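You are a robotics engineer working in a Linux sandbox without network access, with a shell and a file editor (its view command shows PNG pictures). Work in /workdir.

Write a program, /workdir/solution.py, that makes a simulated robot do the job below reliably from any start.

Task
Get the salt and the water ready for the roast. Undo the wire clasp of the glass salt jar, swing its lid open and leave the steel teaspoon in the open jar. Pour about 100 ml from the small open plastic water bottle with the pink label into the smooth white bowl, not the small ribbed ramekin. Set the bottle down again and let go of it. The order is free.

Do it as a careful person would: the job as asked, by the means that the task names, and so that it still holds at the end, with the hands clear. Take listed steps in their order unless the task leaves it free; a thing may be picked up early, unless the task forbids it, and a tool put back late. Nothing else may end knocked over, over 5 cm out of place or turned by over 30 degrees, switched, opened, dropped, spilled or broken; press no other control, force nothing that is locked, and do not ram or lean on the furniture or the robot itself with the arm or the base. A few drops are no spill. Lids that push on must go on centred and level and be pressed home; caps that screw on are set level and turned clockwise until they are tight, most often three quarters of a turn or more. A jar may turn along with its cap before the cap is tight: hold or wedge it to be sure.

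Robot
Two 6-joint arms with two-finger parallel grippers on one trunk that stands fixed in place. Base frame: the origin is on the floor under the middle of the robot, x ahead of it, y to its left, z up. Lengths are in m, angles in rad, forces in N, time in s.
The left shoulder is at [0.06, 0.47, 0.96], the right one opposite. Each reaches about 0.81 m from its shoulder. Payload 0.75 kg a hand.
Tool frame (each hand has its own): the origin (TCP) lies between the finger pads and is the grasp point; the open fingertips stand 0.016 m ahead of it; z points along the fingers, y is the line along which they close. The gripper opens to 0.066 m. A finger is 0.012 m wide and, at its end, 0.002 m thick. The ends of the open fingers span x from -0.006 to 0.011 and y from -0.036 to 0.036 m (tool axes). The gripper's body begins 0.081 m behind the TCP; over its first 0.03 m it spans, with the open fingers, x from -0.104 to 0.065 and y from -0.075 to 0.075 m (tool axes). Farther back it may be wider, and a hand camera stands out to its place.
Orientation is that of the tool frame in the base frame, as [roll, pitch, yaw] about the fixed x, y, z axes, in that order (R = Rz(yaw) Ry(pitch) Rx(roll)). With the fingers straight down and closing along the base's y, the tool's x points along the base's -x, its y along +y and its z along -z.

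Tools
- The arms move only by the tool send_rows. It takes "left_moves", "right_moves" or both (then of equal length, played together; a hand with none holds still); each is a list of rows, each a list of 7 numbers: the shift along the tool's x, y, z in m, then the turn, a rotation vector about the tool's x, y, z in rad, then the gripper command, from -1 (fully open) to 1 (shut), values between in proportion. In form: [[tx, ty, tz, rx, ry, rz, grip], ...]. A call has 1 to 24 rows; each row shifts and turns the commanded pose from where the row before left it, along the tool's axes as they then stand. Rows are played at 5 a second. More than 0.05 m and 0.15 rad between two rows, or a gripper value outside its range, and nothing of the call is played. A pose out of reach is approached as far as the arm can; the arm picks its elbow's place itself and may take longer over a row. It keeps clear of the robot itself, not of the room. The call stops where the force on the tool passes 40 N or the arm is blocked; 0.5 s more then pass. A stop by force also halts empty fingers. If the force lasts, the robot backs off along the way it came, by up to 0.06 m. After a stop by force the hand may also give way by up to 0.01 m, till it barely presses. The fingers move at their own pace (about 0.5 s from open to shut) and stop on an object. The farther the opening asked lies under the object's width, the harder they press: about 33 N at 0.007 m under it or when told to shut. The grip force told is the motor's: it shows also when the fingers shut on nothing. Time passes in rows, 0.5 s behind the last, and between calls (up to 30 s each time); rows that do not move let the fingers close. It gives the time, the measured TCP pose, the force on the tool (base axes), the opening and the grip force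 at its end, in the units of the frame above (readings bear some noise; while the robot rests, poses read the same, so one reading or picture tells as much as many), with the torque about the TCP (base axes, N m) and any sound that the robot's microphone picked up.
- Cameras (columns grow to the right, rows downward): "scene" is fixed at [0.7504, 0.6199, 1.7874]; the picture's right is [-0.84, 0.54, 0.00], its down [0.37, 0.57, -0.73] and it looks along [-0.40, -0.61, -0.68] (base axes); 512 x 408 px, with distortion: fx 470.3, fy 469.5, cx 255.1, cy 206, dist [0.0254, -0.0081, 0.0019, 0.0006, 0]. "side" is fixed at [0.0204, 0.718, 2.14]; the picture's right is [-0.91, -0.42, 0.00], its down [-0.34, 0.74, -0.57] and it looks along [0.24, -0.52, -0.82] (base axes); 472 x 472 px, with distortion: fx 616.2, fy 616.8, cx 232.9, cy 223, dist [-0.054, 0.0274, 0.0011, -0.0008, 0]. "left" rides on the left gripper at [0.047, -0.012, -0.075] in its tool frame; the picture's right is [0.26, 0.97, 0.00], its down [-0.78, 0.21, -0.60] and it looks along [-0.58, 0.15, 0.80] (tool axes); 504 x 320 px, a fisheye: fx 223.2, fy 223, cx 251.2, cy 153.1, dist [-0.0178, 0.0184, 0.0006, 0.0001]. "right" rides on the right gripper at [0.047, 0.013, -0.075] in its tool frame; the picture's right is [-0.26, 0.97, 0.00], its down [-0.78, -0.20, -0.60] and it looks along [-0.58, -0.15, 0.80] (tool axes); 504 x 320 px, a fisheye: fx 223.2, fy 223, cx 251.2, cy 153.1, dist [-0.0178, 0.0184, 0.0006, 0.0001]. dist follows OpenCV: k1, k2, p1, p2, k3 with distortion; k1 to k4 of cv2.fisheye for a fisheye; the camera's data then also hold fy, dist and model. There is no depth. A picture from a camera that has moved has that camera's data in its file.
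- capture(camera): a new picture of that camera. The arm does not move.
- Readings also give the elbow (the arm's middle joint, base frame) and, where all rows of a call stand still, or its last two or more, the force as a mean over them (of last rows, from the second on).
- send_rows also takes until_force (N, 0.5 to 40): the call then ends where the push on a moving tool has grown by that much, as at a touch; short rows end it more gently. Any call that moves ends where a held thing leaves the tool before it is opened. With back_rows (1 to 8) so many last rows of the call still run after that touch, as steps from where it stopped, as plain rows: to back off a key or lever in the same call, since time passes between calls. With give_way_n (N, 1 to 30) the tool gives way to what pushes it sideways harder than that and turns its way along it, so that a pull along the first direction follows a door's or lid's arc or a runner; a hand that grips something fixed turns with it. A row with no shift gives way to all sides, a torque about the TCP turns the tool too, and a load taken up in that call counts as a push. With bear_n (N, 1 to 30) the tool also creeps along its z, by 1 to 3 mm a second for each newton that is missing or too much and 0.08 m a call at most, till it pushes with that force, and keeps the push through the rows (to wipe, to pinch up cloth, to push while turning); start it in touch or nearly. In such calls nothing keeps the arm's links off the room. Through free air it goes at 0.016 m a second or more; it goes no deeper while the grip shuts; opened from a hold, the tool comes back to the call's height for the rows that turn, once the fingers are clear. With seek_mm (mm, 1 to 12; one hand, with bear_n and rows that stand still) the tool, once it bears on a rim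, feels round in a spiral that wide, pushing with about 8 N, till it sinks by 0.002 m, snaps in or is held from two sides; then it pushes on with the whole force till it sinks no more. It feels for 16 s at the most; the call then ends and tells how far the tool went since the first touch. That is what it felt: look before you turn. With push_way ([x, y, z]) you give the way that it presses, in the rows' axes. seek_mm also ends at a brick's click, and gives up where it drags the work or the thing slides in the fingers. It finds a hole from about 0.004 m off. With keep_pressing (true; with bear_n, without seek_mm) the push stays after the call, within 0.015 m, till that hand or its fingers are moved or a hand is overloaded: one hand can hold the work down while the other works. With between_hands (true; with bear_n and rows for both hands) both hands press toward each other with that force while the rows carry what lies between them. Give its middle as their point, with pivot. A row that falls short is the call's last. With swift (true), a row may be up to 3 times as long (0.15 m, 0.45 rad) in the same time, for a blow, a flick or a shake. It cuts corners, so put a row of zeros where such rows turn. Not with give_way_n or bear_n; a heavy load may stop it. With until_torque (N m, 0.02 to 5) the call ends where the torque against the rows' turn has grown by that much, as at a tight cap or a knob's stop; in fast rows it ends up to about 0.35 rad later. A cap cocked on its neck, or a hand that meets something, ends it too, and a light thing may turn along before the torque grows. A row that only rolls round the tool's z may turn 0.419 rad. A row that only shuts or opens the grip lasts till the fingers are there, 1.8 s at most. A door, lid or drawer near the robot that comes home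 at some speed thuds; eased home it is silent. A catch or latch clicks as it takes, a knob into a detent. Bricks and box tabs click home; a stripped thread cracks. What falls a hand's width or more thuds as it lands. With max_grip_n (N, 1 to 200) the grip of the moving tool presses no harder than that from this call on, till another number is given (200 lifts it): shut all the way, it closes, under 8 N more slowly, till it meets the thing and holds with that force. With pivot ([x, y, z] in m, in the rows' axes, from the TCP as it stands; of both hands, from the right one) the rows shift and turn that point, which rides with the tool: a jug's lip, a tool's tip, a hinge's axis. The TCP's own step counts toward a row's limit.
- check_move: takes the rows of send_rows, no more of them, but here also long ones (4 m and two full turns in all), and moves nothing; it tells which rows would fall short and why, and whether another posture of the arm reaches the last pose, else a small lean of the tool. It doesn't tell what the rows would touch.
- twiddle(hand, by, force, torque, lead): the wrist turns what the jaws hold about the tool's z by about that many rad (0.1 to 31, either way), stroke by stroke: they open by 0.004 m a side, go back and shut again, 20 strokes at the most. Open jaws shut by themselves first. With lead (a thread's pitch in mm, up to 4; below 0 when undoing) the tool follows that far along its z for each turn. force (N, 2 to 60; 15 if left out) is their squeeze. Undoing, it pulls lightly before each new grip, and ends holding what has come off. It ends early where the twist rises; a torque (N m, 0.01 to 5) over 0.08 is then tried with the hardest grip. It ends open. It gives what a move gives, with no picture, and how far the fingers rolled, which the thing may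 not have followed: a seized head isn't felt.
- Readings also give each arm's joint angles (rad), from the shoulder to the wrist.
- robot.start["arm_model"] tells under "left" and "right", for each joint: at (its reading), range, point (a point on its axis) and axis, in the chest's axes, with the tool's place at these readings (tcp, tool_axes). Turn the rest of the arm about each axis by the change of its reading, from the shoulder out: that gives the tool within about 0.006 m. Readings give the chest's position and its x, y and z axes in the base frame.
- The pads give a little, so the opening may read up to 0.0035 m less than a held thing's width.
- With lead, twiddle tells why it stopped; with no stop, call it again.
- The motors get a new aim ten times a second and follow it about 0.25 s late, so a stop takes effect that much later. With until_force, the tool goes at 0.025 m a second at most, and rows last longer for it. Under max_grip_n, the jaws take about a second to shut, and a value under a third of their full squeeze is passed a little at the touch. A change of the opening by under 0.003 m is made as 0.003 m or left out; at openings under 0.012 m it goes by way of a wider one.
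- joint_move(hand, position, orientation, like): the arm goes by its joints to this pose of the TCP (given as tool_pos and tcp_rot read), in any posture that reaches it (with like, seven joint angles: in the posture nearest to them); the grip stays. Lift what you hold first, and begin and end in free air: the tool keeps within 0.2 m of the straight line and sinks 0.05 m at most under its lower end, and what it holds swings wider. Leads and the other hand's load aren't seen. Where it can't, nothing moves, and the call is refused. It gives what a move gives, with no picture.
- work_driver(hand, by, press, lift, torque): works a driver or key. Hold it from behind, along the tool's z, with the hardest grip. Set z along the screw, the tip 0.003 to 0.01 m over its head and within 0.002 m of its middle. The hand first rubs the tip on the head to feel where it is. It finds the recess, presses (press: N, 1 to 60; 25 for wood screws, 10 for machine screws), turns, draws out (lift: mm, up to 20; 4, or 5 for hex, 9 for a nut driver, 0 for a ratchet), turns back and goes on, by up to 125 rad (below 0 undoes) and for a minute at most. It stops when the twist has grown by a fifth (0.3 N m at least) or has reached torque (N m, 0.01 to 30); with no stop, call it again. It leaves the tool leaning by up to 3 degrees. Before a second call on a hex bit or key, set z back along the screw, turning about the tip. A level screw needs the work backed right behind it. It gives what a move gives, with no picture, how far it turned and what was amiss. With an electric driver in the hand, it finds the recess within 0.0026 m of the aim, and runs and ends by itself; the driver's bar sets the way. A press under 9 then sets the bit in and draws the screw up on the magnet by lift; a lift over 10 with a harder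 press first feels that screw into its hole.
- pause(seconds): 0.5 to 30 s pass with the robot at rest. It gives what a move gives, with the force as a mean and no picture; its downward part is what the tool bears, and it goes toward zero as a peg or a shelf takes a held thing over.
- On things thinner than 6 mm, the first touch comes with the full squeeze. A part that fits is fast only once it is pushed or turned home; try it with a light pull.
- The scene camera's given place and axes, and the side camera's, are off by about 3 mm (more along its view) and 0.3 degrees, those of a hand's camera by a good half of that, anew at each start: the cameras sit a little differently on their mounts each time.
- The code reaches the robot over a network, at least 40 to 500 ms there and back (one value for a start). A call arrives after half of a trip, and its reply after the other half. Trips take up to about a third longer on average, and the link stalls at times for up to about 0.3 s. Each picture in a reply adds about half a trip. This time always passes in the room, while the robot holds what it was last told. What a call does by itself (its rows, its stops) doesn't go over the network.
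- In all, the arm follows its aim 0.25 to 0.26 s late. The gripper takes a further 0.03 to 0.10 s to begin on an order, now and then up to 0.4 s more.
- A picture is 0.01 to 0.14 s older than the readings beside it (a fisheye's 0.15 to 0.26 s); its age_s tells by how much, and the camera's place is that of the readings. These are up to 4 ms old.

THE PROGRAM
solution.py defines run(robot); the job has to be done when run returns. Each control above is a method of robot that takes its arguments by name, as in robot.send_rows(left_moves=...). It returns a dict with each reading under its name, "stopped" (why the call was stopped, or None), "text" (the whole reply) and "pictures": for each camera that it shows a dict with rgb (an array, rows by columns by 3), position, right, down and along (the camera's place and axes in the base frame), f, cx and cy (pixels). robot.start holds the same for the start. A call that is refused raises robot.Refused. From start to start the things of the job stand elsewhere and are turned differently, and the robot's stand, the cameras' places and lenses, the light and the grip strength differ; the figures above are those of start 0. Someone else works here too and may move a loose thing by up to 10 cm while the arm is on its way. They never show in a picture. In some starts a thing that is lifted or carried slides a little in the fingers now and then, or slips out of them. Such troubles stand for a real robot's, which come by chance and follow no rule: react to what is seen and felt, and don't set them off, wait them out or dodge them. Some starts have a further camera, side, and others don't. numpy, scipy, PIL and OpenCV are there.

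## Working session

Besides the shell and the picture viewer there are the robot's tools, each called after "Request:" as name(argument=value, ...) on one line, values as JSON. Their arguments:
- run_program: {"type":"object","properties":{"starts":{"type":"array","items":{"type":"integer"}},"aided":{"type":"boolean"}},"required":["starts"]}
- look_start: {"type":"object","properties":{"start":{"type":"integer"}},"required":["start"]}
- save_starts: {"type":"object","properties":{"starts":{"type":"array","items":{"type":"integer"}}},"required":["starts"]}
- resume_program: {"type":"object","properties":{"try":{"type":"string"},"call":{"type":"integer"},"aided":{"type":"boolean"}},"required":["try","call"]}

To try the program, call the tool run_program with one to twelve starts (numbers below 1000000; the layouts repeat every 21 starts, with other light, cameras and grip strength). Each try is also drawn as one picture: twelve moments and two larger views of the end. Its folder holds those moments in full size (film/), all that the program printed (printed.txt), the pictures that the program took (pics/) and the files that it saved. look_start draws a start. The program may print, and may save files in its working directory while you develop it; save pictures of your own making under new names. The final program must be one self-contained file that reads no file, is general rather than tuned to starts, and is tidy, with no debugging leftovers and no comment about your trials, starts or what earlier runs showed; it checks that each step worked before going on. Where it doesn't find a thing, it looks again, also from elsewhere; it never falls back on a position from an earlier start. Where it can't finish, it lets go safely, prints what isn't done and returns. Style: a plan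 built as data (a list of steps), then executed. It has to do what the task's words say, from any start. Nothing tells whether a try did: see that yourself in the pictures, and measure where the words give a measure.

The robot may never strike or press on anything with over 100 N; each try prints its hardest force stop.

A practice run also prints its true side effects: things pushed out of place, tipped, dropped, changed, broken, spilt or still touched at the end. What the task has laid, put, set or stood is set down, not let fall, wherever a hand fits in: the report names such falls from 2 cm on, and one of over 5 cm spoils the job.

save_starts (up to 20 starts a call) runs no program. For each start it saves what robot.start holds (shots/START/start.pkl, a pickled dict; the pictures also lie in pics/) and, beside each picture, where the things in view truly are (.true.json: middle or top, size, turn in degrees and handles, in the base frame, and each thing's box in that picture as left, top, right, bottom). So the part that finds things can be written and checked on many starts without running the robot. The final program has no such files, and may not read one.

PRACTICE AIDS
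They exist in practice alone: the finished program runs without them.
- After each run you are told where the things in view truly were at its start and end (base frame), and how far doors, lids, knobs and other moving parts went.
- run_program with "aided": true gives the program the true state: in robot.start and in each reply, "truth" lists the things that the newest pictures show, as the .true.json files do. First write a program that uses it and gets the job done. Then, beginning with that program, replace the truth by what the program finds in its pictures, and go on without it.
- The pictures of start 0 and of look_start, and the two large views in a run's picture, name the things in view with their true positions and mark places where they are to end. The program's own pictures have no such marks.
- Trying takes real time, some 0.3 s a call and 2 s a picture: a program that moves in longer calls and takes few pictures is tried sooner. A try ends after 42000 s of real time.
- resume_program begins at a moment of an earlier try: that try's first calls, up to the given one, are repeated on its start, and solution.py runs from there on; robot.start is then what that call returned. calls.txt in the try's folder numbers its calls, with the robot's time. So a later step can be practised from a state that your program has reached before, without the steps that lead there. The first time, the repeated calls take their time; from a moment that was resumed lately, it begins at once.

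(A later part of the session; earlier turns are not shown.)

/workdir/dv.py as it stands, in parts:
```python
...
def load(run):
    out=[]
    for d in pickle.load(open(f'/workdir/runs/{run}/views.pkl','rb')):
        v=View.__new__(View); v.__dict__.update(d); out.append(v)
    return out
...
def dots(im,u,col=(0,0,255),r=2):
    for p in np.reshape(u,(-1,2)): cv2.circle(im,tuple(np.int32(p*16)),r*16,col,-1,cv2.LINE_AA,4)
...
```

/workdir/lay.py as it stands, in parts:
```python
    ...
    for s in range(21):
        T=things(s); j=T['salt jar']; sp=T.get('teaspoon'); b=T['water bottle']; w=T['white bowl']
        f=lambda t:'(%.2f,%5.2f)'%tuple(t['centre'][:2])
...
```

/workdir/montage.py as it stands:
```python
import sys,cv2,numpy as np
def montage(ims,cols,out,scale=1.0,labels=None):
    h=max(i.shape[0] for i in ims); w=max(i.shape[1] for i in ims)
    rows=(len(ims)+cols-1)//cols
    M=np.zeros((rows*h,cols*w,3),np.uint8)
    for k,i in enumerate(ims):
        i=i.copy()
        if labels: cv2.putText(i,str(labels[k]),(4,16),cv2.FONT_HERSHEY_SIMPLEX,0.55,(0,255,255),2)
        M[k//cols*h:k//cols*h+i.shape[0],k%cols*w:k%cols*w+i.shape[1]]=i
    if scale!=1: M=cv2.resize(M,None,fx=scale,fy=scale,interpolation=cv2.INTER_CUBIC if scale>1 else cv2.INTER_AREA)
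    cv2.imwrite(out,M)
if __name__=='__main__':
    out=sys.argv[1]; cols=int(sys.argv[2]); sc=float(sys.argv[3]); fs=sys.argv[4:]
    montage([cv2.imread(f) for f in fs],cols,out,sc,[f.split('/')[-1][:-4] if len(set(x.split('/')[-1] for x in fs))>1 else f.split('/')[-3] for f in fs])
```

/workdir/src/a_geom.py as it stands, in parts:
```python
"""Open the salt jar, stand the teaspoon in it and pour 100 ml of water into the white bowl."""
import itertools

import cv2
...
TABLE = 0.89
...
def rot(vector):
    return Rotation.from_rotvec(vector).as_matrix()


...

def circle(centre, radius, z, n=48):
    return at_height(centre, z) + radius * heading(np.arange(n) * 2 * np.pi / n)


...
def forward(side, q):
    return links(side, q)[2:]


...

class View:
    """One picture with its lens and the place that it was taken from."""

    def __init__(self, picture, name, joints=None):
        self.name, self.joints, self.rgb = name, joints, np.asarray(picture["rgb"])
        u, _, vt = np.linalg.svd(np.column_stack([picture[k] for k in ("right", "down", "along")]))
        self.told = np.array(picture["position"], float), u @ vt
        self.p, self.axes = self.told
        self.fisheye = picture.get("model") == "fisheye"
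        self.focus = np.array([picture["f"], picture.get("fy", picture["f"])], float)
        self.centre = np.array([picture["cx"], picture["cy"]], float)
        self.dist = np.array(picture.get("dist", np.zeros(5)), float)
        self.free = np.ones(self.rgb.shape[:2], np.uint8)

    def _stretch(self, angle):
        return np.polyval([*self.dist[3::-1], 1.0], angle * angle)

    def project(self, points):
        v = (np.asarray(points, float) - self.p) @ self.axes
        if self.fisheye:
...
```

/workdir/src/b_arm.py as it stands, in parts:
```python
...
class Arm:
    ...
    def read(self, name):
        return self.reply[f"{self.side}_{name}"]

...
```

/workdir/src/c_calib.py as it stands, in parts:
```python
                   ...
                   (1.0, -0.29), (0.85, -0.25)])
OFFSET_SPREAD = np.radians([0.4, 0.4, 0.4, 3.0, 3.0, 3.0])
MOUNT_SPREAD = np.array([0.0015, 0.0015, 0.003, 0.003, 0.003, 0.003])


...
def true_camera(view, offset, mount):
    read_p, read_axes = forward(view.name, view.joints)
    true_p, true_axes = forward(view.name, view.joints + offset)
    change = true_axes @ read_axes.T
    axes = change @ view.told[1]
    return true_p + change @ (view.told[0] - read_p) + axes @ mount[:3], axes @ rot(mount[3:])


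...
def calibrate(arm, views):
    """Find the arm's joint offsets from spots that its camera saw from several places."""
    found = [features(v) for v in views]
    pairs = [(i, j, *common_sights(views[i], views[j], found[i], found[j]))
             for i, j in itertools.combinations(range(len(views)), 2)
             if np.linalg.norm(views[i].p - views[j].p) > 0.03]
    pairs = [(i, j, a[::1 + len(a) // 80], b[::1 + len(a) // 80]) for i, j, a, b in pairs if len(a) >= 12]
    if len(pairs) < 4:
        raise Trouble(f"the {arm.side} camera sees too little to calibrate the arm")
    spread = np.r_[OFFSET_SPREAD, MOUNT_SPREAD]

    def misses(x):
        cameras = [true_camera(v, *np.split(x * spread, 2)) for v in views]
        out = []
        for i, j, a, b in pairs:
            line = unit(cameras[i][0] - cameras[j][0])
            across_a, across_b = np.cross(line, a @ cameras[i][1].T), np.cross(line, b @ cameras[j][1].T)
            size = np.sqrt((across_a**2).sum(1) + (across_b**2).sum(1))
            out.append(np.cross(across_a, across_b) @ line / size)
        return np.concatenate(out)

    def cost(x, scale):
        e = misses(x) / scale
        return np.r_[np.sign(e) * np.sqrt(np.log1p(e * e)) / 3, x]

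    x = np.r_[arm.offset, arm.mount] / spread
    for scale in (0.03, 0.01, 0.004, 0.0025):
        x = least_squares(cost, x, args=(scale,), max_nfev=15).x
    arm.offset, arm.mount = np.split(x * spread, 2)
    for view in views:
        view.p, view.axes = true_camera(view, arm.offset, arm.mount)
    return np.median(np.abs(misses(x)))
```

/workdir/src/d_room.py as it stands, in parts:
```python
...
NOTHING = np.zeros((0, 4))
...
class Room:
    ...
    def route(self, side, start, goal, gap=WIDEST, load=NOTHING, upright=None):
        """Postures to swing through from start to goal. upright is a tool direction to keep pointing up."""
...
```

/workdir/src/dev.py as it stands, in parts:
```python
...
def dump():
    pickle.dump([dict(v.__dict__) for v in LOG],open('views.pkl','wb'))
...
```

```bash
cd /workdir
cat >> dv.py <<'E'
RUNS=['015_start19']+['016_start%d'%s for s in range(106,116)]
def truths(V):
    T={}
    for v in V:
        for t in v.truth or []: T[t['name']]=t
    return T
E
python3 - <<'E'
from dv import *
# mean gradient of all open-hand pictures, resampled on a common angular grid (left mirrored)
g=(np.arange(900)-450)/360.; h=(np.arange(560)-250)/360.
M=np.stack(np.meshgrid(g,h),-1)
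r=np.linalg.norm(M,axis=-1,keepdims=True)+1e-9; S=np.concatenate([M*np.sin(r)/r,np.cos(r)],-1)
acc={}
for run in RUNS:
    V=load(run)
    for side in('left','right'):
        vs=[v for v in V if v.name==side]; G=0
        for v in vs:
            gr=np.log(cv2.GaussianBlur(v.rgb.astype(np.float32).mean(2),(0,0),.8)+12)
            G=G+np.minimum(np.hypot(cv2.Sobel(gr,cv2.CV_32F,1,0),cv2.Sobel(gr,cv2.CV_32F,0,1)),1.2)/len(vs)
        v=vs[0]; u=v.project(v.p+(S*[1 if side=='right' else -1,1,1])@v.axes.T).astype(np.float32)
        acc[run,side]=cv2.remap(G,u[...,0],u[...,1],cv2.INTER_CUBIC)
        p,A=forward(side,v.joints)
        if run in RUNS[:3]: print(side,v.focus,v.centre,v.rgb.shape,(v.told[0]-p)@A,(A.T@v.told[1]).T.round(3).tolist())
pickle.dump(acc,open('v/acc.pkl','wb'))
f=lambda a:np.clip(a*230,0,255).astype(np.uint8)
k=list(acc)
m=np.mean(list(acc.values()),0)
montage([cv2.cvtColor(f(m),8),np.dstack([f(acc[k[0]]),f(acc[k[3]]),f(acc[k[6]])]),np.dstack([f(np.mean([acc[r,'left'] for r in RUNS],0))]+[f(np.mean([acc[r,'right'] for r in RUNS],0))]*2),cv2.cvtColor(f(acc[k[9]]),8)],2,'v/a.png',1,list(range(4)))
E
```

```text
left [223.2 223. ] [251.2 153.1] (320, 504, 3) [ 0.0466 -0.0124 -0.0758] [[0.258, 0.966, -0.0], [-0.776, 0.207, -0.596], [-0.576, 0.154, 0.803]]
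right [223.2 223. ] [251.2 153.1] (320, 504, 3) [ 0.0462  0.012  -0.0754] [[-0.255, 0.967, -0.0], [-0.776, -0.205, -0.597], [-0.578, -0.152, 0.802]]
left [223.2 223. ] [251.2 153.1] (320, 504, 3) [ 0.0467 -0.0127 -0.0757] [[0.256, 0.967, -0.0], [-0.775, 0.205, -0.598], [-0.578, 0.153, 0.802]]
right [223.2 223. ] [251.2 153.1] (320, 504, 3) [ 0.0474  0.0116 -0.0757] [[-0.255, 0.967, -0.0], [-0.776, -0.205, -0.596], [-0.576, -0.152, 0.803]]
left [223.2 223. ] [251.2 153.1] (320, 504, 3) [ 0.0468 -0.0126 -0.0756] [[0.255, 0.967, 0.002], [-0.777, 0.206, -0.595], [-0.576, 0.15, 0.804]]
right [223.2 223. ] [251.2 153.1] (320, 504, 3) [ 0.0476  0.0119 -0.0756] [[-0.257, 0.966, -0.001], [-0.776, -0.207, -0.596], [-0.576, -0.152, 0.803]]
```

View /workdir/v/a.png

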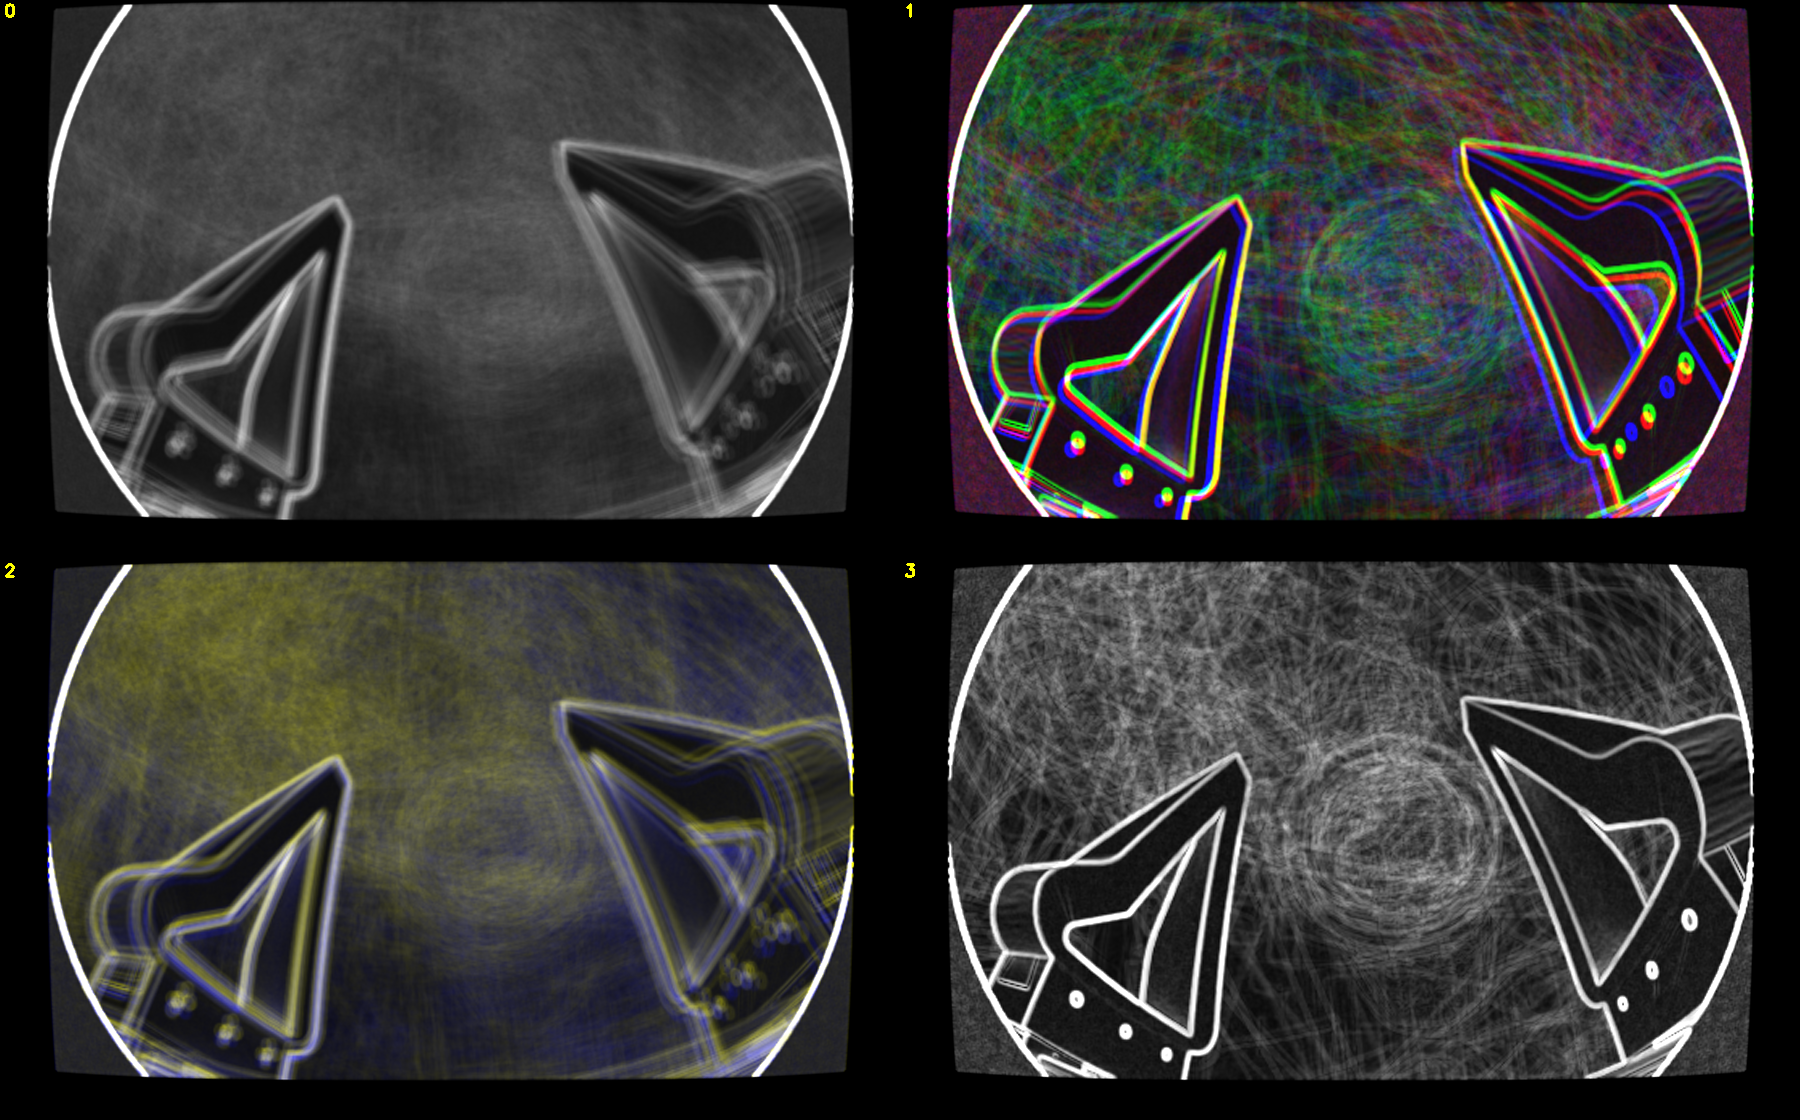

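```bash
cd /workdir && python3 - <<'E'
s=open('src/a_geom.py').read()
s=s.replace('''def circle(centre''','''def climb(score, start, reach, n=7, rounds=4):
    """The best guess near start and its score, sought on ever finer grids. score takes many guesses."""
    best, reach = np.array(start, float), np.array(reach, float)
    grid = np.array(list(itertools.product(np.linspace(-1, 1, n), repeat=len(best))))
    for _ in range(rounds):
        guesses = best + grid * reach
        values = score(guesses)
        best, reach, grid = guesses[values.argmax()], reach * 1.5 / (n - 1), grid[:]
    return best, values.max()


def circle(centre''').replace("best, reach, grid = guesses[values.argmax()], reach * 1.5 / (n - 1), grid[:]","best, reach = guesses[values.argmax()], reach * 2 / (n - 1)")
s=s.replace('''class View:''','''def pick(image, pixels, outside=0.0):
    """The image's values between its pixels."""
    return ndimage.map_coordinates(image, [pixels[..., 1], pixels[..., 0]], np.float32, order=1, cval=outside)


def blur(image, sigma):
    return cv2.GaussianBlur(image, (0, 0), sigma)


class View:''')
s=s.replace('''        self.free = np.ones(self.rgb.shape[:2], np.uint8)
''','''        self.free = np.ones(self.rgb.shape[:2], np.uint8)

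    @functools.cached_property
    def shade(self):
        """Brightness on a log scale, on which contrasts do not depend on the exposure."""
        return np.log(self.rgb.mean(2, dtype=np.float32) + 15)
''').replace("import itertools\n","import functools\nimport itertools\n")
open('src/a_geom.py','w').write(s)
E
cat > t10.py <<'E'
from dv import *
from scipy.optimize import minimize
CAM=np.array([.047,.0123,-.0756]); AX=np.array([[-.256,.967,0],[-.776,-.206,-.596],[-.577,-.153,.802]]).T
u,_,vt=np.linalg.svd(AX); AX=u@vt
def ray(p):
    m=(np.array(p,float)-[450,250])/360; r=np.linalg.norm(m); return AX@np.r_[m*np.sin(r)/r,np.cos(r)]
A=[(337,195),(349,219),(315,475),(323,251),(290,474),(230,353),(172,392),(212,300)]
B=[(565,138),(567,170),(682,430),(595,190),(699,424),(706,267),(775,292),(683,192)]
P=[]
for a,b in zip(A,B):
    da,db=ray(a)*[1,-1,1],ray(b); ca=CAM*[1,-1,1]
    t=np.linalg.lstsq(np.c_[da,-db],CAM-ca,rcond=None)[0]; P.append((ca+da*t[0]+CAM+db*t[1])/2)
P=np.array(P); print(P)
SEG=[(0,1),(1,2),(3,4),(3,5),(4,6),(0,7)]
data=[]
for run in RUNS:
    V=load(run)
    for side in('left','right'):
        vs=[v for v in V if v.name==side and v.tag=='survey']
        G=np.mean([np.minimum(np.hypot(*np.gradient(blur(v.shade,.8))),.15) for v in vs],0)
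        data.append((vs[0],side,blur(G,.7),blur(G,2)))
def pts(P):
    X=np.vstack([np.linspace(P[i],P[j],14)[2:-2] for i,j in SEG]); return np.vstack([X,X*[1,-1,1]])
def sc(d,P,m,k=2):
    v=d[0]; v.p=CAM; v.axes=AX*([1,1,1]); X=pts(P)-m[...,None,:]
    if d[1]=='left': v.p=CAM*[1,-1,1]; v.axes=AX*[[1],[-1],[1]]*[-1,1,1]
    return pick(d[k],v.project(X)).mean(-1)
for it in range(5):
    M=np.array([climb(lambda m:sc(d,P,m),climb(lambda m:sc(d,P,m,3),[0,0,0],[.006]*3,9,2)[0],[.0015]*3)[0] for d in data])
    Mm=M*np.array([[1,1 if d[1]=='right' else -1,1] for d in data]); mean=Mm.mean(0)*[1,0,1]; P=P-mean; M=M-mean
    r=minimize(lambda x:-np.mean([sc(d,P+x.reshape(-1,3)*1e-3,m) for d,m in zip(data,M)])*100+.003*(x**2).sum(),np.zeros(P.size),method='L-BFGS-B',options=dict(eps=.05,maxiter=25))
    P=P+r.x.reshape(-1,3)*1e-3; print(it,r.fun,mean,Mm.mean(0))
print(P.round(4).tolist()); print((M*1e3).round(1).tolist()); print(M.std(0))
for run,i in zip(RUNS,range(0,22,2)):
    c=pickle.load(open(f'runs/{run}/cal.pkl','rb')); print((AX@c['right'][1][:3]*1e3).round(1),(M[i+1]*1e3).round(1))
E
python3 t10.py
```

```text
[[ 0.005   0.0377  0.0273]
 [-0.0044  0.0366  0.0253]
 [-0.0322  0.0444 -0.05  ]
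 [-0.0016  0.0389  0.0049]
 [-0.0218  0.0441 -0.0535]
 [ 0.0069  0.0442 -0.0389]
 [ 0.0147  0.045  -0.0538]
 [ 0.0204  0.0385 -0.0375]]
0 -10.568192767334285 [ 0.0019  0.     -0.0006] [ 0.0019  0.0016 -0.0006]
1 -10.60420490733619 [-0.  0. -0.] [-0.      0.0016 -0.    ]
2 -10.60430792361572 [-0.  0. -0.] [-0.      0.0016 -0.    ]
3 -10.604347999747503 [-0.  0. -0.] [-0.      0.0016 -0.    ]
4 -10.604463996649345 [-0.  0. -0.] [-0.      0.0016 -0.    ]
[[0.0049, 0.0373, 0.0284], [-0.0067, 0.0362, 0.0257], [-0.034, 0.0439, -0.0495], [-0.0029, 0.0385, 0.0062], [-0.0241, 0.0441, -0.0532], [0.0054, 0.0437, -0.0385], [0.0132, 0.0446, -0.0534], [0.0173, 0.0389, -0.0368]]
[[0.5, -3.8, 1.6], [-0.7, 1.3, 1.3], [1.7, -1.6, -2.3], [-1.2, 0.4, 0.3], [0.5, -0.5, -0.9], [-1.0, 0.3, -0.3], [-0.4, -0.9, 1.2], [0.4, 1.7, -3.0], [2.6, -3.2, 0.5], [-1.8, 0.2, 0.4], [-0.1, -1.5, 0.3], [1.2, 4.1, -0.3], [-0.2, -2.6, -2.8], [-2.3, -0.2, 2.7], [2.3, -2.0, 0.8], [0.9, -0.1, -0.8], [-0.9, -1.6, 1.0], [-0.8, 3.0, 0.1], [-1.0, -1.5, 1.3], [0.3, 3.2, -2.7], [-1.7, -0.6, 2.2], [1.7, 1.4, -0.5]]
[0.0013 0.002  0.0016]
[-1.1 -0.1  0.7] [-0.7  1.3  1.3]
[-0.2 -0.4 -0.5] [-1.2  0.4  0.3]
[ 0.7  0.  -1.5] [-1.   0.3 -0.3]
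[ 0.8  1.1 -1.8] [ 0.4  1.7 -3. ]
[-0.4 -0.2 -0.3] [-1.8  0.2  0.4]
[ 1.2  1.2 -1.5] [ 1.2  4.1 -0.3]
[-1.7 -0.4  1.3] [-2.3 -0.2  2.7]
[ 0.8 -0.1 -1.2] [ 0.9 -0.1 -0.8]
[ 0.   0.2 -0.7] [-0.8  3.   0.1]
[ 1.   0.7 -1.7] [ 0.3  3.2 -2.7]
[ 1.1  0.4 -1.5] [ 1.7  1.4 -0.5]
```

```bash
cd /workdir && python3 - <<'E'
import numpy as np
P=np.array([[0.0049, 0.0373, 0.0284], [-0.0067, 0.0362, 0.0257], [-0.034, 0.0439, -0.0495], [-0.0029, 0.0385, 0.0062], [-0.0241, 0.0441, -0.0532], [0.0054, 0.0437, -0.0385], [0.0132, 0.0446, -0.0534], [0.0173, 0.0389, -0.0368]])
c=np.array([.047,0,-.0756]); P=c+(P-c)*.891; print(P.round(4).tolist())
s=open('src/c_calib.py').read()
s=s.replace('''OFFSET_SPREAD = np.radians([0.4, 0.4, 0.4, 3.0, 3.0, 3.0])
MOUNT_SPREAD = np.array([0.0015, 0.0015, 0.003, 0.003, 0.003, 0.003])
''','''# Corners of an open finger's inner face, in tool axes, and the edges between them.
PAD_CORNERS = np.array(%s)
PAD_EDGES = [(0, 1), (1, 2), (3, 4), (3, 5), (4, 6), (0, 7)]
OFFSET_SPREAD = np.radians([0.4, 0.4, 0.4, 3.0, 3.0, 3.0])
MOUNT_TURN_SPREAD = np.radians([0.17, 0.17, 0.17])
'''%str(P.round(4).tolist()).replace("], [-0.0163","],\n                        [-0.0163").replace("], [0.0025","],\n                        [0.0025").replace("], [0.0169","],\n                        [0.0169"))
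s=s.replace('''    return true_p + change @ (view.told[0] - read_p) + axes @ mount[:3], axes @ rot(mount[3:])
''','''    return true_p + change @ (view.told[0] - read_p) + true_axes @ mount[:3], axes @ rot(mount[3:])


def mount_shift(views):
    """How far the hand's camera sits from its told place, by where it sees the open fingers."""
    edges = np.mean([np.minimum(np.hypot(*np.gradient(blur(v.shade, 0.8))), 0.15) for v in views], 0)
    outline = np.vstack([np.linspace(PAD_CORNERS[i], PAD_CORNERS[j], 14)[2:-2] for i, j in PAD_EDGES])
    outline = np.vstack([outline, outline * [1, -1, 1]])
    view = views[0]
    p, axes = forward(view.name, view.joints)
    scatter = np.mean([(v.told[0] - forward(v.name, v.joints)[0]) @ forward(v.name, v.joints)[1] for v in views], 0)
    view.p, view.axes = p + axes @ scatter, view.told[1]
    shift = np.zeros(3)
    for soft, reach in ((blur(edges, 2.0), 0.006), (blur(edges, 0.7), 0.0015)):
        shift, _ = climb(lambda s: pick(soft, view.project(p + (outline - s[:, None]) @ axes.T)).mean(1),
                         shift, [reach] * 3, 9, 3)
    return shift
'''.replace('scatter','told'))
s=s.replace('''    spread = np.r_[OFFSET_SPREAD, MOUNT_SPREAD]

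    def misses(x):
        cameras = [true_camera(v, *np.split(x * spread, 2)) for v in views]
''','''    shift = mount_shift(views)

    def unknowns(x):
        return x[:6] * OFFSET_SPREAD, np.r_[shift, x[6:] * MOUNT_TURN_SPREAD]

    def misses(x):
        cameras = [true_camera(v, *unknowns(x)) for v in views]
''').replace("x = np.r_[arm.offset, arm.mount] / spread","x = np.zeros(9)").replace("arm.offset, arm.mount = np.split(x * spread, 2)","arm.offset, arm.mount = unknowns(x)")
open('src/c_calib.py','w').write(s)
E
sed -n 8,16p src/c_calib.py
cat > recal.py <<'E'
from dv import *
import types
for run in sys.argv[1:] or RUNS:
    V=load(run); out=[]
    for side in('left','right'):
        a=types.SimpleNamespace(side=side); vs=[v for v in V if v.name==side and v.tag=='survey']
        e=calibrate(a,vs)
        for v in V:
            if v.name==side: v.p,v.axes=true_camera(v,a.offset,a.mount)
        out+=[np.degrees(a.offset).round(2),(a.mount[:3]*1e3).round(1),round(e*223,2)]
    print(run,*out)
    for v in V: v.__dict__.pop('shade',None)
    pickle.dump([dict(v.__dict__) for v in V],open(f'runs/{run}/views.pkl','wb'))
E
python3 recal.py
python3 - <<'E'
from dv import *
ims=[];lab=[]
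for run in RUNS[:6]:
    V=load(run); T=truths(V); c=np.array(T['salt jar']['centre']); g=(np.arange(300)-150)*.0006
    for v in V:
        if v.tag=='salt jar':
            u=v.project(np.stack(np.broadcast_arrays(c[0]-g[:,None],c[1]-g[None],1.04),-1)).astype(np.float32)
            im=cv2.remap(np.ascontiguousarray(v.rgb[...,::-1]),u[...,0],u[...,1],cv2.INTER_CUBIC); im[cv2.remap(v.free,u[...,0],u[...,1],0)==0]//=3
            a=np.radians(T['salt jar']['yaw']-90); dots(im,np.array([150-np.sin(a)*140,150-np.cos(a)*140]),r=4); dots(im,np.array([150,150.]))
            ims.append(im); lab.append(run[-3:])
montage(ims,6,'v/a.png',1,lab)
E
```

```text
[[0.0095, 0.0332, 0.0171], [-0.0008, 0.0323, 0.0147], [-0.0252, 0.0391, -0.0523], [0.0025, 0.0343, -0.0027], [-0.0164, 0.0393, -0.0556], [0.0099, 0.0389, -0.0425], [0.0169, 0.0397, -0.0558], [0.0205, 0.0347, -0.041]]
# Corners of an open finger's inner face, in tool axes, and the edges between them.
PAD_CORNERS = np.array([[0.0095, 0.0332, 0.0171], [-0.0008, 0.0323, 0.0147], [-0.0252, 0.0391, -0.0523],
                        [0.0025, 0.0343, -0.0027], [-0.0164, 0.0393, -0.0556], [0.0099, 0.0389, -0.0425],
                        [0.0169, 0.0397, -0.0558], [0.0205, 0.0347, -0.041]])
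PAD_EDGES = [(0, 1), (1, 2), (3, 4), (3, 5), (4, 6), (0, 7)]
OFFSET_SPREAD = np.radians([0.4, 0.4, 0.4, 3.0, 3.0, 3.0])
MOUNT_TURN_SPREAD = np.radians([0.17, 0.17, 0.17])


015_start19 [ 0.    0.   -0.08 -1.49 -2.9   0.93] [ 0.5 -2.2  1.5] 0.83 [ 0.    0.13  0.04 -1.4   0.07 -0.38] [ 0.  -0.4  0.8] 0.71
016_start106 [ 0.   -0.03  0.15  0.95 -0.43  2.48] [ 1.7  0.4 -1.9] 0.6 [ 0.   -0.01 -0.4  -4.16  0.63 -0.65] [-1.3 -0.3  0.3] 0.73
016_start107 [ 0.   -0.08  0.04  2.02 -1.01 -2.73] [ 0.4  1.5 -0.7] 0.8 [-0.   -0.05 -0.19  0.02 -0.17 -0.02] [-1.4 -0.7 -0.3] 0.81
016_start108 [-0.   -0.   -0.07  4.77 -1.21 -4.75] [-0.4  1.1  1.2] 1.1 [ 0.    0.18  0.27 -1.7  -1.62 -0.81] [-0.1  0.7 -2.4] 0.66
016_start109 [-0.   -0.03 -0.09 -3.53  2.01 -0.51] [ 2.2 -1.5  0.7] 0.86 [ 0.   -0.14  0.07 -1.3  -0.52 -0.08] [-1.7 -2.2  0.3] 0.68
016_start110 [-0.   -0.09 -0.35  5.4  -2.87  0.97] [-0.1  0.6  0.4] 0.79 [-0.    0.25  0.2   2.   -0.06 -0.06] [0.2 2.9 0.1] 0.83
016_start111 [ 0.    0.2  -0.05  2.05  0.55 -0.35] [-0.1 -0.9 -2.3] 0.74 [ 0.   -0.02 -0.14 -1.46  1.58 -1.04] [-1.7 -1.2  2.3] 0.67
016_start112 [-0.    0.07 -0.04  1.92 -0.55 -4.72] [ 1.7 -0.4  0.9] 0.74 [ 0.    0.13  0.07  0.5  -0.47 -1.65] [ 0.2 -2.1 -0.5] 0.83
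016_start113 [-0.    0.07 -0.09 -4.55  0.16 -2.35] [-0.9 -0.2  0.8] 0.72 [ 0.   -0.14 -0.12  1.46 -0.86  2.2 ] [-0.3  0.7 -0. ] 0.62
016_start114 [ 0.    0.13 -0.   -3.65 -1.26 -2.  ] [-0.8  0.4  1.4] 0.79 [ 0.    0.02  0.18 -1.96  2.14 -1.64] [-0.3  1.9 -2.2] 0.63
016_start115 [-0.    0.18 -0.11  2.36 -0.47 -3.26] [-1.5  1.3  2. ] 0.74 [-0.   -0.16 -0.08 -0.57 -0.2  -0.01] [ 0.7  0.5 -0.4] 0.6
```

View /workdir/v/a.png

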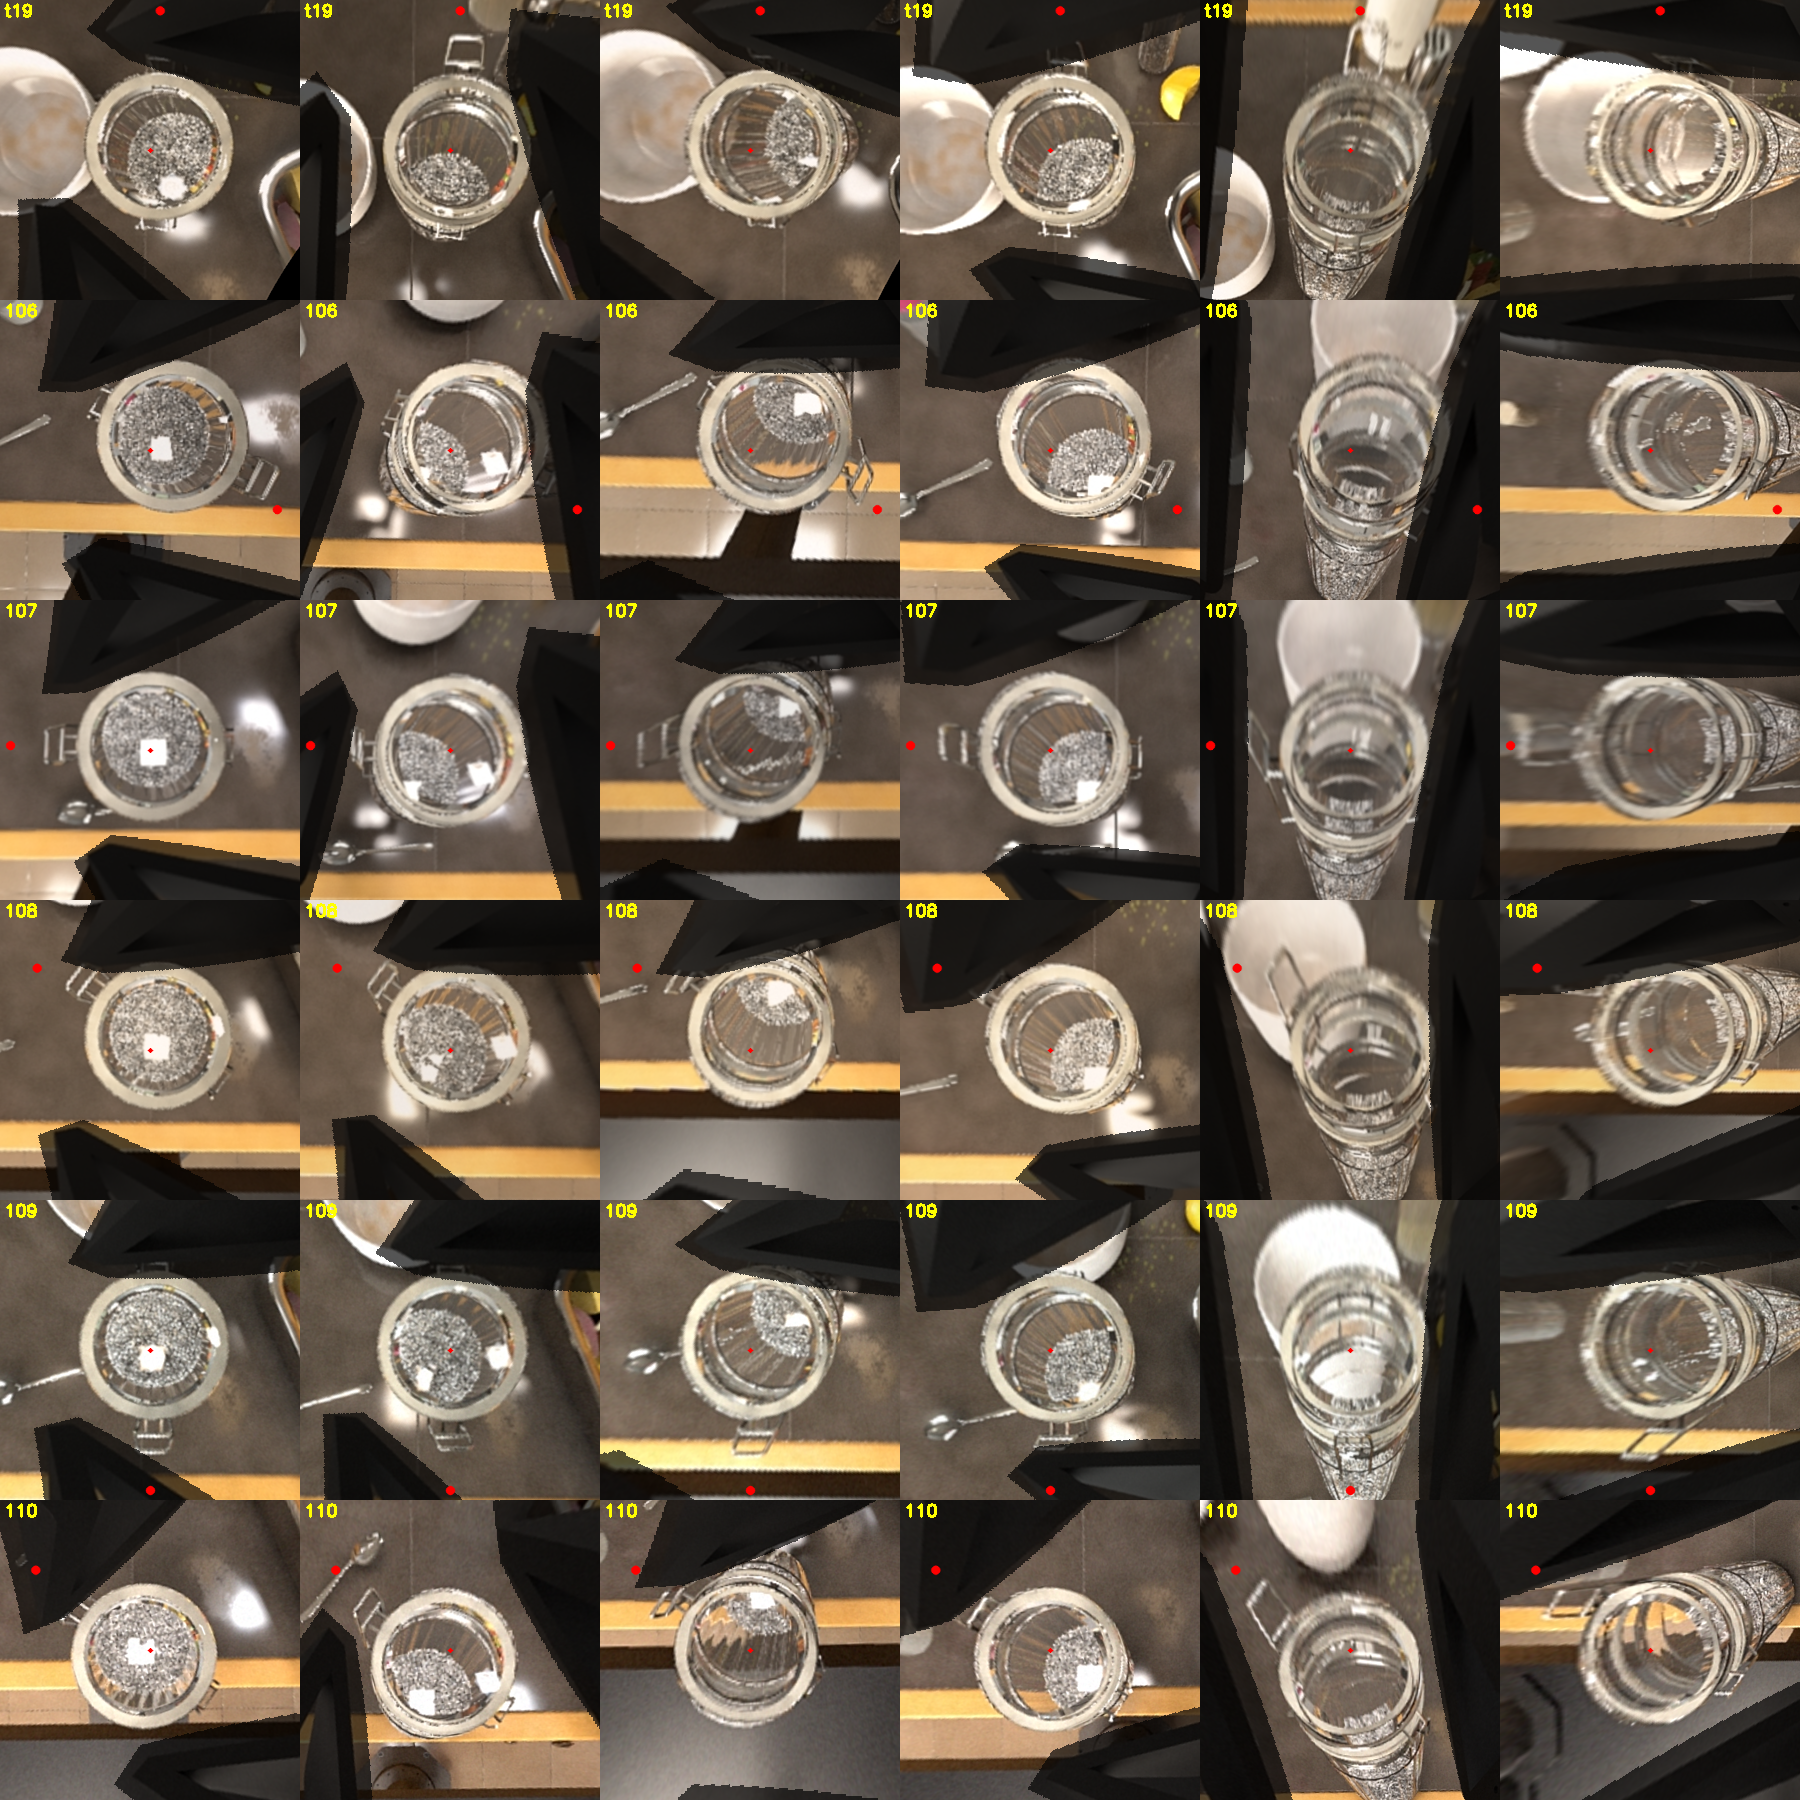

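```bash
cd /workdir
cat > src/e_find.py <<'E'
# ---------------------------------------------------------------- finding things on the counter

CELL = 0.002
GRID = np.stack(np.meshgrid(np.arange(0.2, 0.86, CELL), np.arange(-0.5, 0.52, CELL), indexing="ij"), -1)
BOWL_RADIUS, BOWL_TOP = 0.077, TABLE + 0.069
LID_RING, LID_RING_Z = (0.0355, 0.0435), TABLE + 0.15


def pinkness(view):
    r, g, b = np.moveaxis(blur(view.rgb.astype(np.float32), 0.6), -1, 0)
    return np.clip(np.minimum(r - g, 2.5 * (b - g)) / (r + 25) / 0.3, 0, 1)


def colourfulness(view):
    """High on red and green, low on grey, wood and the pink label."""
    r, g, b = np.moveaxis(view.rgb.astype(np.float32), -1, 0)
    return np.clip(np.maximum(r - 1.7 * np.maximum(g, 1.5 * b), np.minimum(g - 0.85 * r, g - 1.6 * b)) / 15, 0, 1)


def from_above(view, image, z):
    """The image laid on the level z, and where it shows anything."""
    u = view.project(np.dstack([GRID, np.full(GRID.shape[:2], z)])).astype(np.float32)
    seen = cv2.remap(view.free, u, None, cv2.INTER_NEAREST)
    return cv2.remap(image, u, None, cv2.INTER_LINEAR), cv2.erode(seen, np.ones((5, 5))).astype(np.float32)


def ring_kernel(radius, width=0.0015):
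    span = np.arange(-int(radius / CELL) - 4, int(radius / CELL) + 5) * CELL
    x, y = np.meshgrid(span, span, indexing="ij")
    r = np.hypot(x, y) + 1e-9
    weight = np.exp(-0.5 * ((r - radius) / width) ** 2)
    return weight / weight.sum(), x / r, y / r


def rim_votes(flat, seen, radius):
    """For each cell, the share of a circle round it that is brighter inside than outside."""
    slope = np.stack(np.gradient(blur(flat, 0.7)))
    slope *= seen / (np.hypot(*slope) + 0.04)
    weight, x, y = ring_kernel(radius)
    return -cv2.filter2D(slope[0], -1, weight * x) - cv2.filter2D(slope[1], -1, weight * y)


def jar_votes(view):
    flat, seen = from_above(view, view.shade, LID_RING_Z)
    outer, inner = rim_votes(flat, seen, LID_RING[1]), -rim_votes(flat, seen, LID_RING[0])
    return np.minimum(outer, inner) + (outer + inner) / 4, seen


def bowl_votes(view):
    flat, seen = from_above(view, view.shade, BOWL_TOP)
    red, blue = (from_above(view, view.rgb[..., i].astype(np.float32), BOWL_TOP)[0] for i in (0, 2))
    white = seen * (flat > np.median(view.shade[view.free > 0]) + 0.1) * (blue > 0.7 * red)
    inside = cv2.filter2D(white.astype(np.float32), -1, ring_kernel(BOWL_RADIUS - 0.012, 0.004)[0])
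    return rim_votes(flat, seen, BOWL_RADIUS) * inside**2 * 2, seen


def bottle_votes(view):
    pink, seen = from_above(view, pinkness(view), TABLE + 0.093)
    busy = from_above(view, colourfulness(view), TABLE + 0.093)[0]
    around = cv2.filter2D(busy + pink, -1, ring_kernel(0.07, 0.012)[0])
    return blur(pink * seen, 0.014 / CELL) - 2 * around, seen


def best_cell(values, near=None, within=0.15):
    if near is not None:
        values = np.where(np.linalg.norm(GRID - near[:2], axis=-1) < within, values, -1.0)
    cell = np.unravel_index(values.argmax(), values.shape)
    return GRID[cell], values[cell]


def pooled(views, votes):
    """The votes of all views. Each camera's map may lie a little off the others'."""
    total = weights = 0
    for name in {v.name for v in views}:
        maps = np.array([votes(v) for v in views if v.name == name])
        count = maps[:, 1].sum(0)
        mean = (maps[:, 0] * maps[:, 1]).sum(0) / np.maximum(count, 1)
        loose = cv2.dilate(mean, cv2.getStructuringElement(cv2.MORPH_ELLIPSE, (11, 11)))
        total, weights = total + (0.8 * loose + 0.2 * mean) * np.sqrt(count), weights + np.sqrt(count)
    return total / np.maximum(weights, 0.6 * weights.max())


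def tray_posts(views):
    """The roasting tray, known by its vegetables, as posts."""
    def votes(view):
        flat, seen = from_above(view, colourfulness(view), TABLE + 0.07)
        return blur(flat, 0.02 / CELL), seen
    labels, count = ndimage.label(pooled(views, votes) > 0.16)
    if not count:
        return NOTHING
    cells = np.argwhere(labels == np.bincount(labels[labels > 0]).argmax())
    filled = cv2.fillConvexPoly(np.zeros(labels.shape, np.uint8), cv2.convexHull(np.int32(cells[:, ::-1])), 1)
    spots = GRID[::15, ::15][filled[::15, ::15] > 0]
    return np.column_stack([spots, np.tile([0.045, TABLE + 0.095], (len(spots), 1))])


E
cat > t11.py <<'E'
from dv import *
import time
from lay import things
def rep(V,T):
    out=''
    for n,f in(('salt jar',jar_votes),('white bowl',bowl_votes),('water bottle',bottle_votes)):
        m=pooled(V,f); c=np.array(T[n]['centre'][:2]); p,s=best_cell(m); d=np.linalg.norm(GRID-c,axis=-1)
        out+=' | %s err %3d  %.2f/%.2f'%(n[-4:],np.linalg.norm(p-c)*1e3,m[d<.03].max(),m[d>.05].max())
    return out
ims=[]
for run in RUNS:
    V=load(run); T=truths(V); t=time.time()
    W=[v for v in V if v.tag in('survey','parked')]
    print(run[-3:],rep(W,T),'%.1fs'%(time.time()-t),'||',rep([v for v in V if v.tag=='parked' and v.name=='scene'],T))
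    v=[v for v in V if v.tag=='parked'][-1]; im=np.dstack([from_above(v,np.ascontiguousarray(v.rgb[...,i]),.96)[0] for i in(2,1,0)])
    for x,y,r,_ in tray_posts(W): cv2.circle(im,(int((y+.5)/CELL),int((x-.2)/CELL)),int(r/CELL),(255,255,0))
    ims.append(cv2.resize(im[::-1,::-1],None,fx=.7,fy=.7))
montage(ims,4,'v/a.png',1,[r[-3:] for r in RUNS])
E
python3 t11.py
```

```text
t19  |  jar err   0  0.37/0.11 | bowl err   4  0.49/0.19 | ttle err  19  0.30/0.13 2.2s ||  |  jar err   4  0.76/0.46 | bowl err   6  0.77/0.67 | ttle err  22  0.44/0.21
106  |  jar err   4  0.52/0.10 | bowl err   5  0.70/0.16 | ttle err  15  0.50/0.16 2.1s ||  |  jar err   2  0.93/0.38 | bowl err   4  0.90/0.62 | ttle err  15  0.61/0.17
107  |  jar err   3  0.51/0.14 | bowl err   3  0.78/0.19 | ttle err   8  0.38/0.06 2.1s ||  |  jar err   5  0.86/0.32 | bowl err   5  1.16/0.57 | ttle err  24  0.35/0.18
108  |  jar err   8  0.41/0.12 | bowl err   9  0.57/0.16 | ttle err   7  0.26/0.07 2.1s ||  |  jar err  12  0.89/0.43 | bowl err  12  0.66/0.51 | ttle err  16  0.22/0.05
109  |  jar err  11  0.28/0.11 | bowl err   9  0.59/0.19 | ttle err  20  0.41/0.20 2.1s ||  |  jar err   4  0.89/0.35 | bowl err   7  0.85/0.66 | ttle err  16  0.41/0.16
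110  |  jar err  26  0.26/0.13 | bowl err   5  0.58/0.19 | ttle err   7  0.31/0.11 2.1s ||  |  jar err 506  0.43/0.44 | bowl err   4  1.32/0.60 | ttle err  25  0.37/0.21
111  |  jar err   6  0.48/0.12 | bowl err   3  0.78/0.18 | ttle err  16  0.34/0.09 2.1s ||  |  jar err   5  0.81/0.41 | bowl err   5  1.21/0.59 | ttle err  22  0.30/0.15
112  |  jar err   1  0.47/0.15 | bowl err   1  0.97/0.18 | ttle err  16  0.51/0.19 2.1s ||  |  jar err   4  0.88/0.34 | bowl err   3  1.31/0.25 | ttle err  24  0.39/0.21
113  |  jar err   8  0.35/0.14 | bowl err   1  0.54/0.19 | ttle err  24  0.27/0.17 2.1s ||  |  jar err   8  0.82/0.34 | bowl err  11  1.05/0.67 | ttle err  30  0.28/0.21
114  |  jar err   1  0.36/0.12 | bowl err  11  0.73/0.22 | ttle err  24  0.42/0.27 2.1s ||  |  jar err   4  0.93/0.28 | bowl err   5  1.00/0.64 | ttle err  15  0.42/0.09
115  |  jar err   1  0.33/0.14 | bowl err   0  0.60/0.21 | ttle err  16  0.31/0.09 2.1s ||  |  jar err   2  0.69/0.33 | bowl err   2  1.08/0.70 | ttle err  19  0.42/0.17
```

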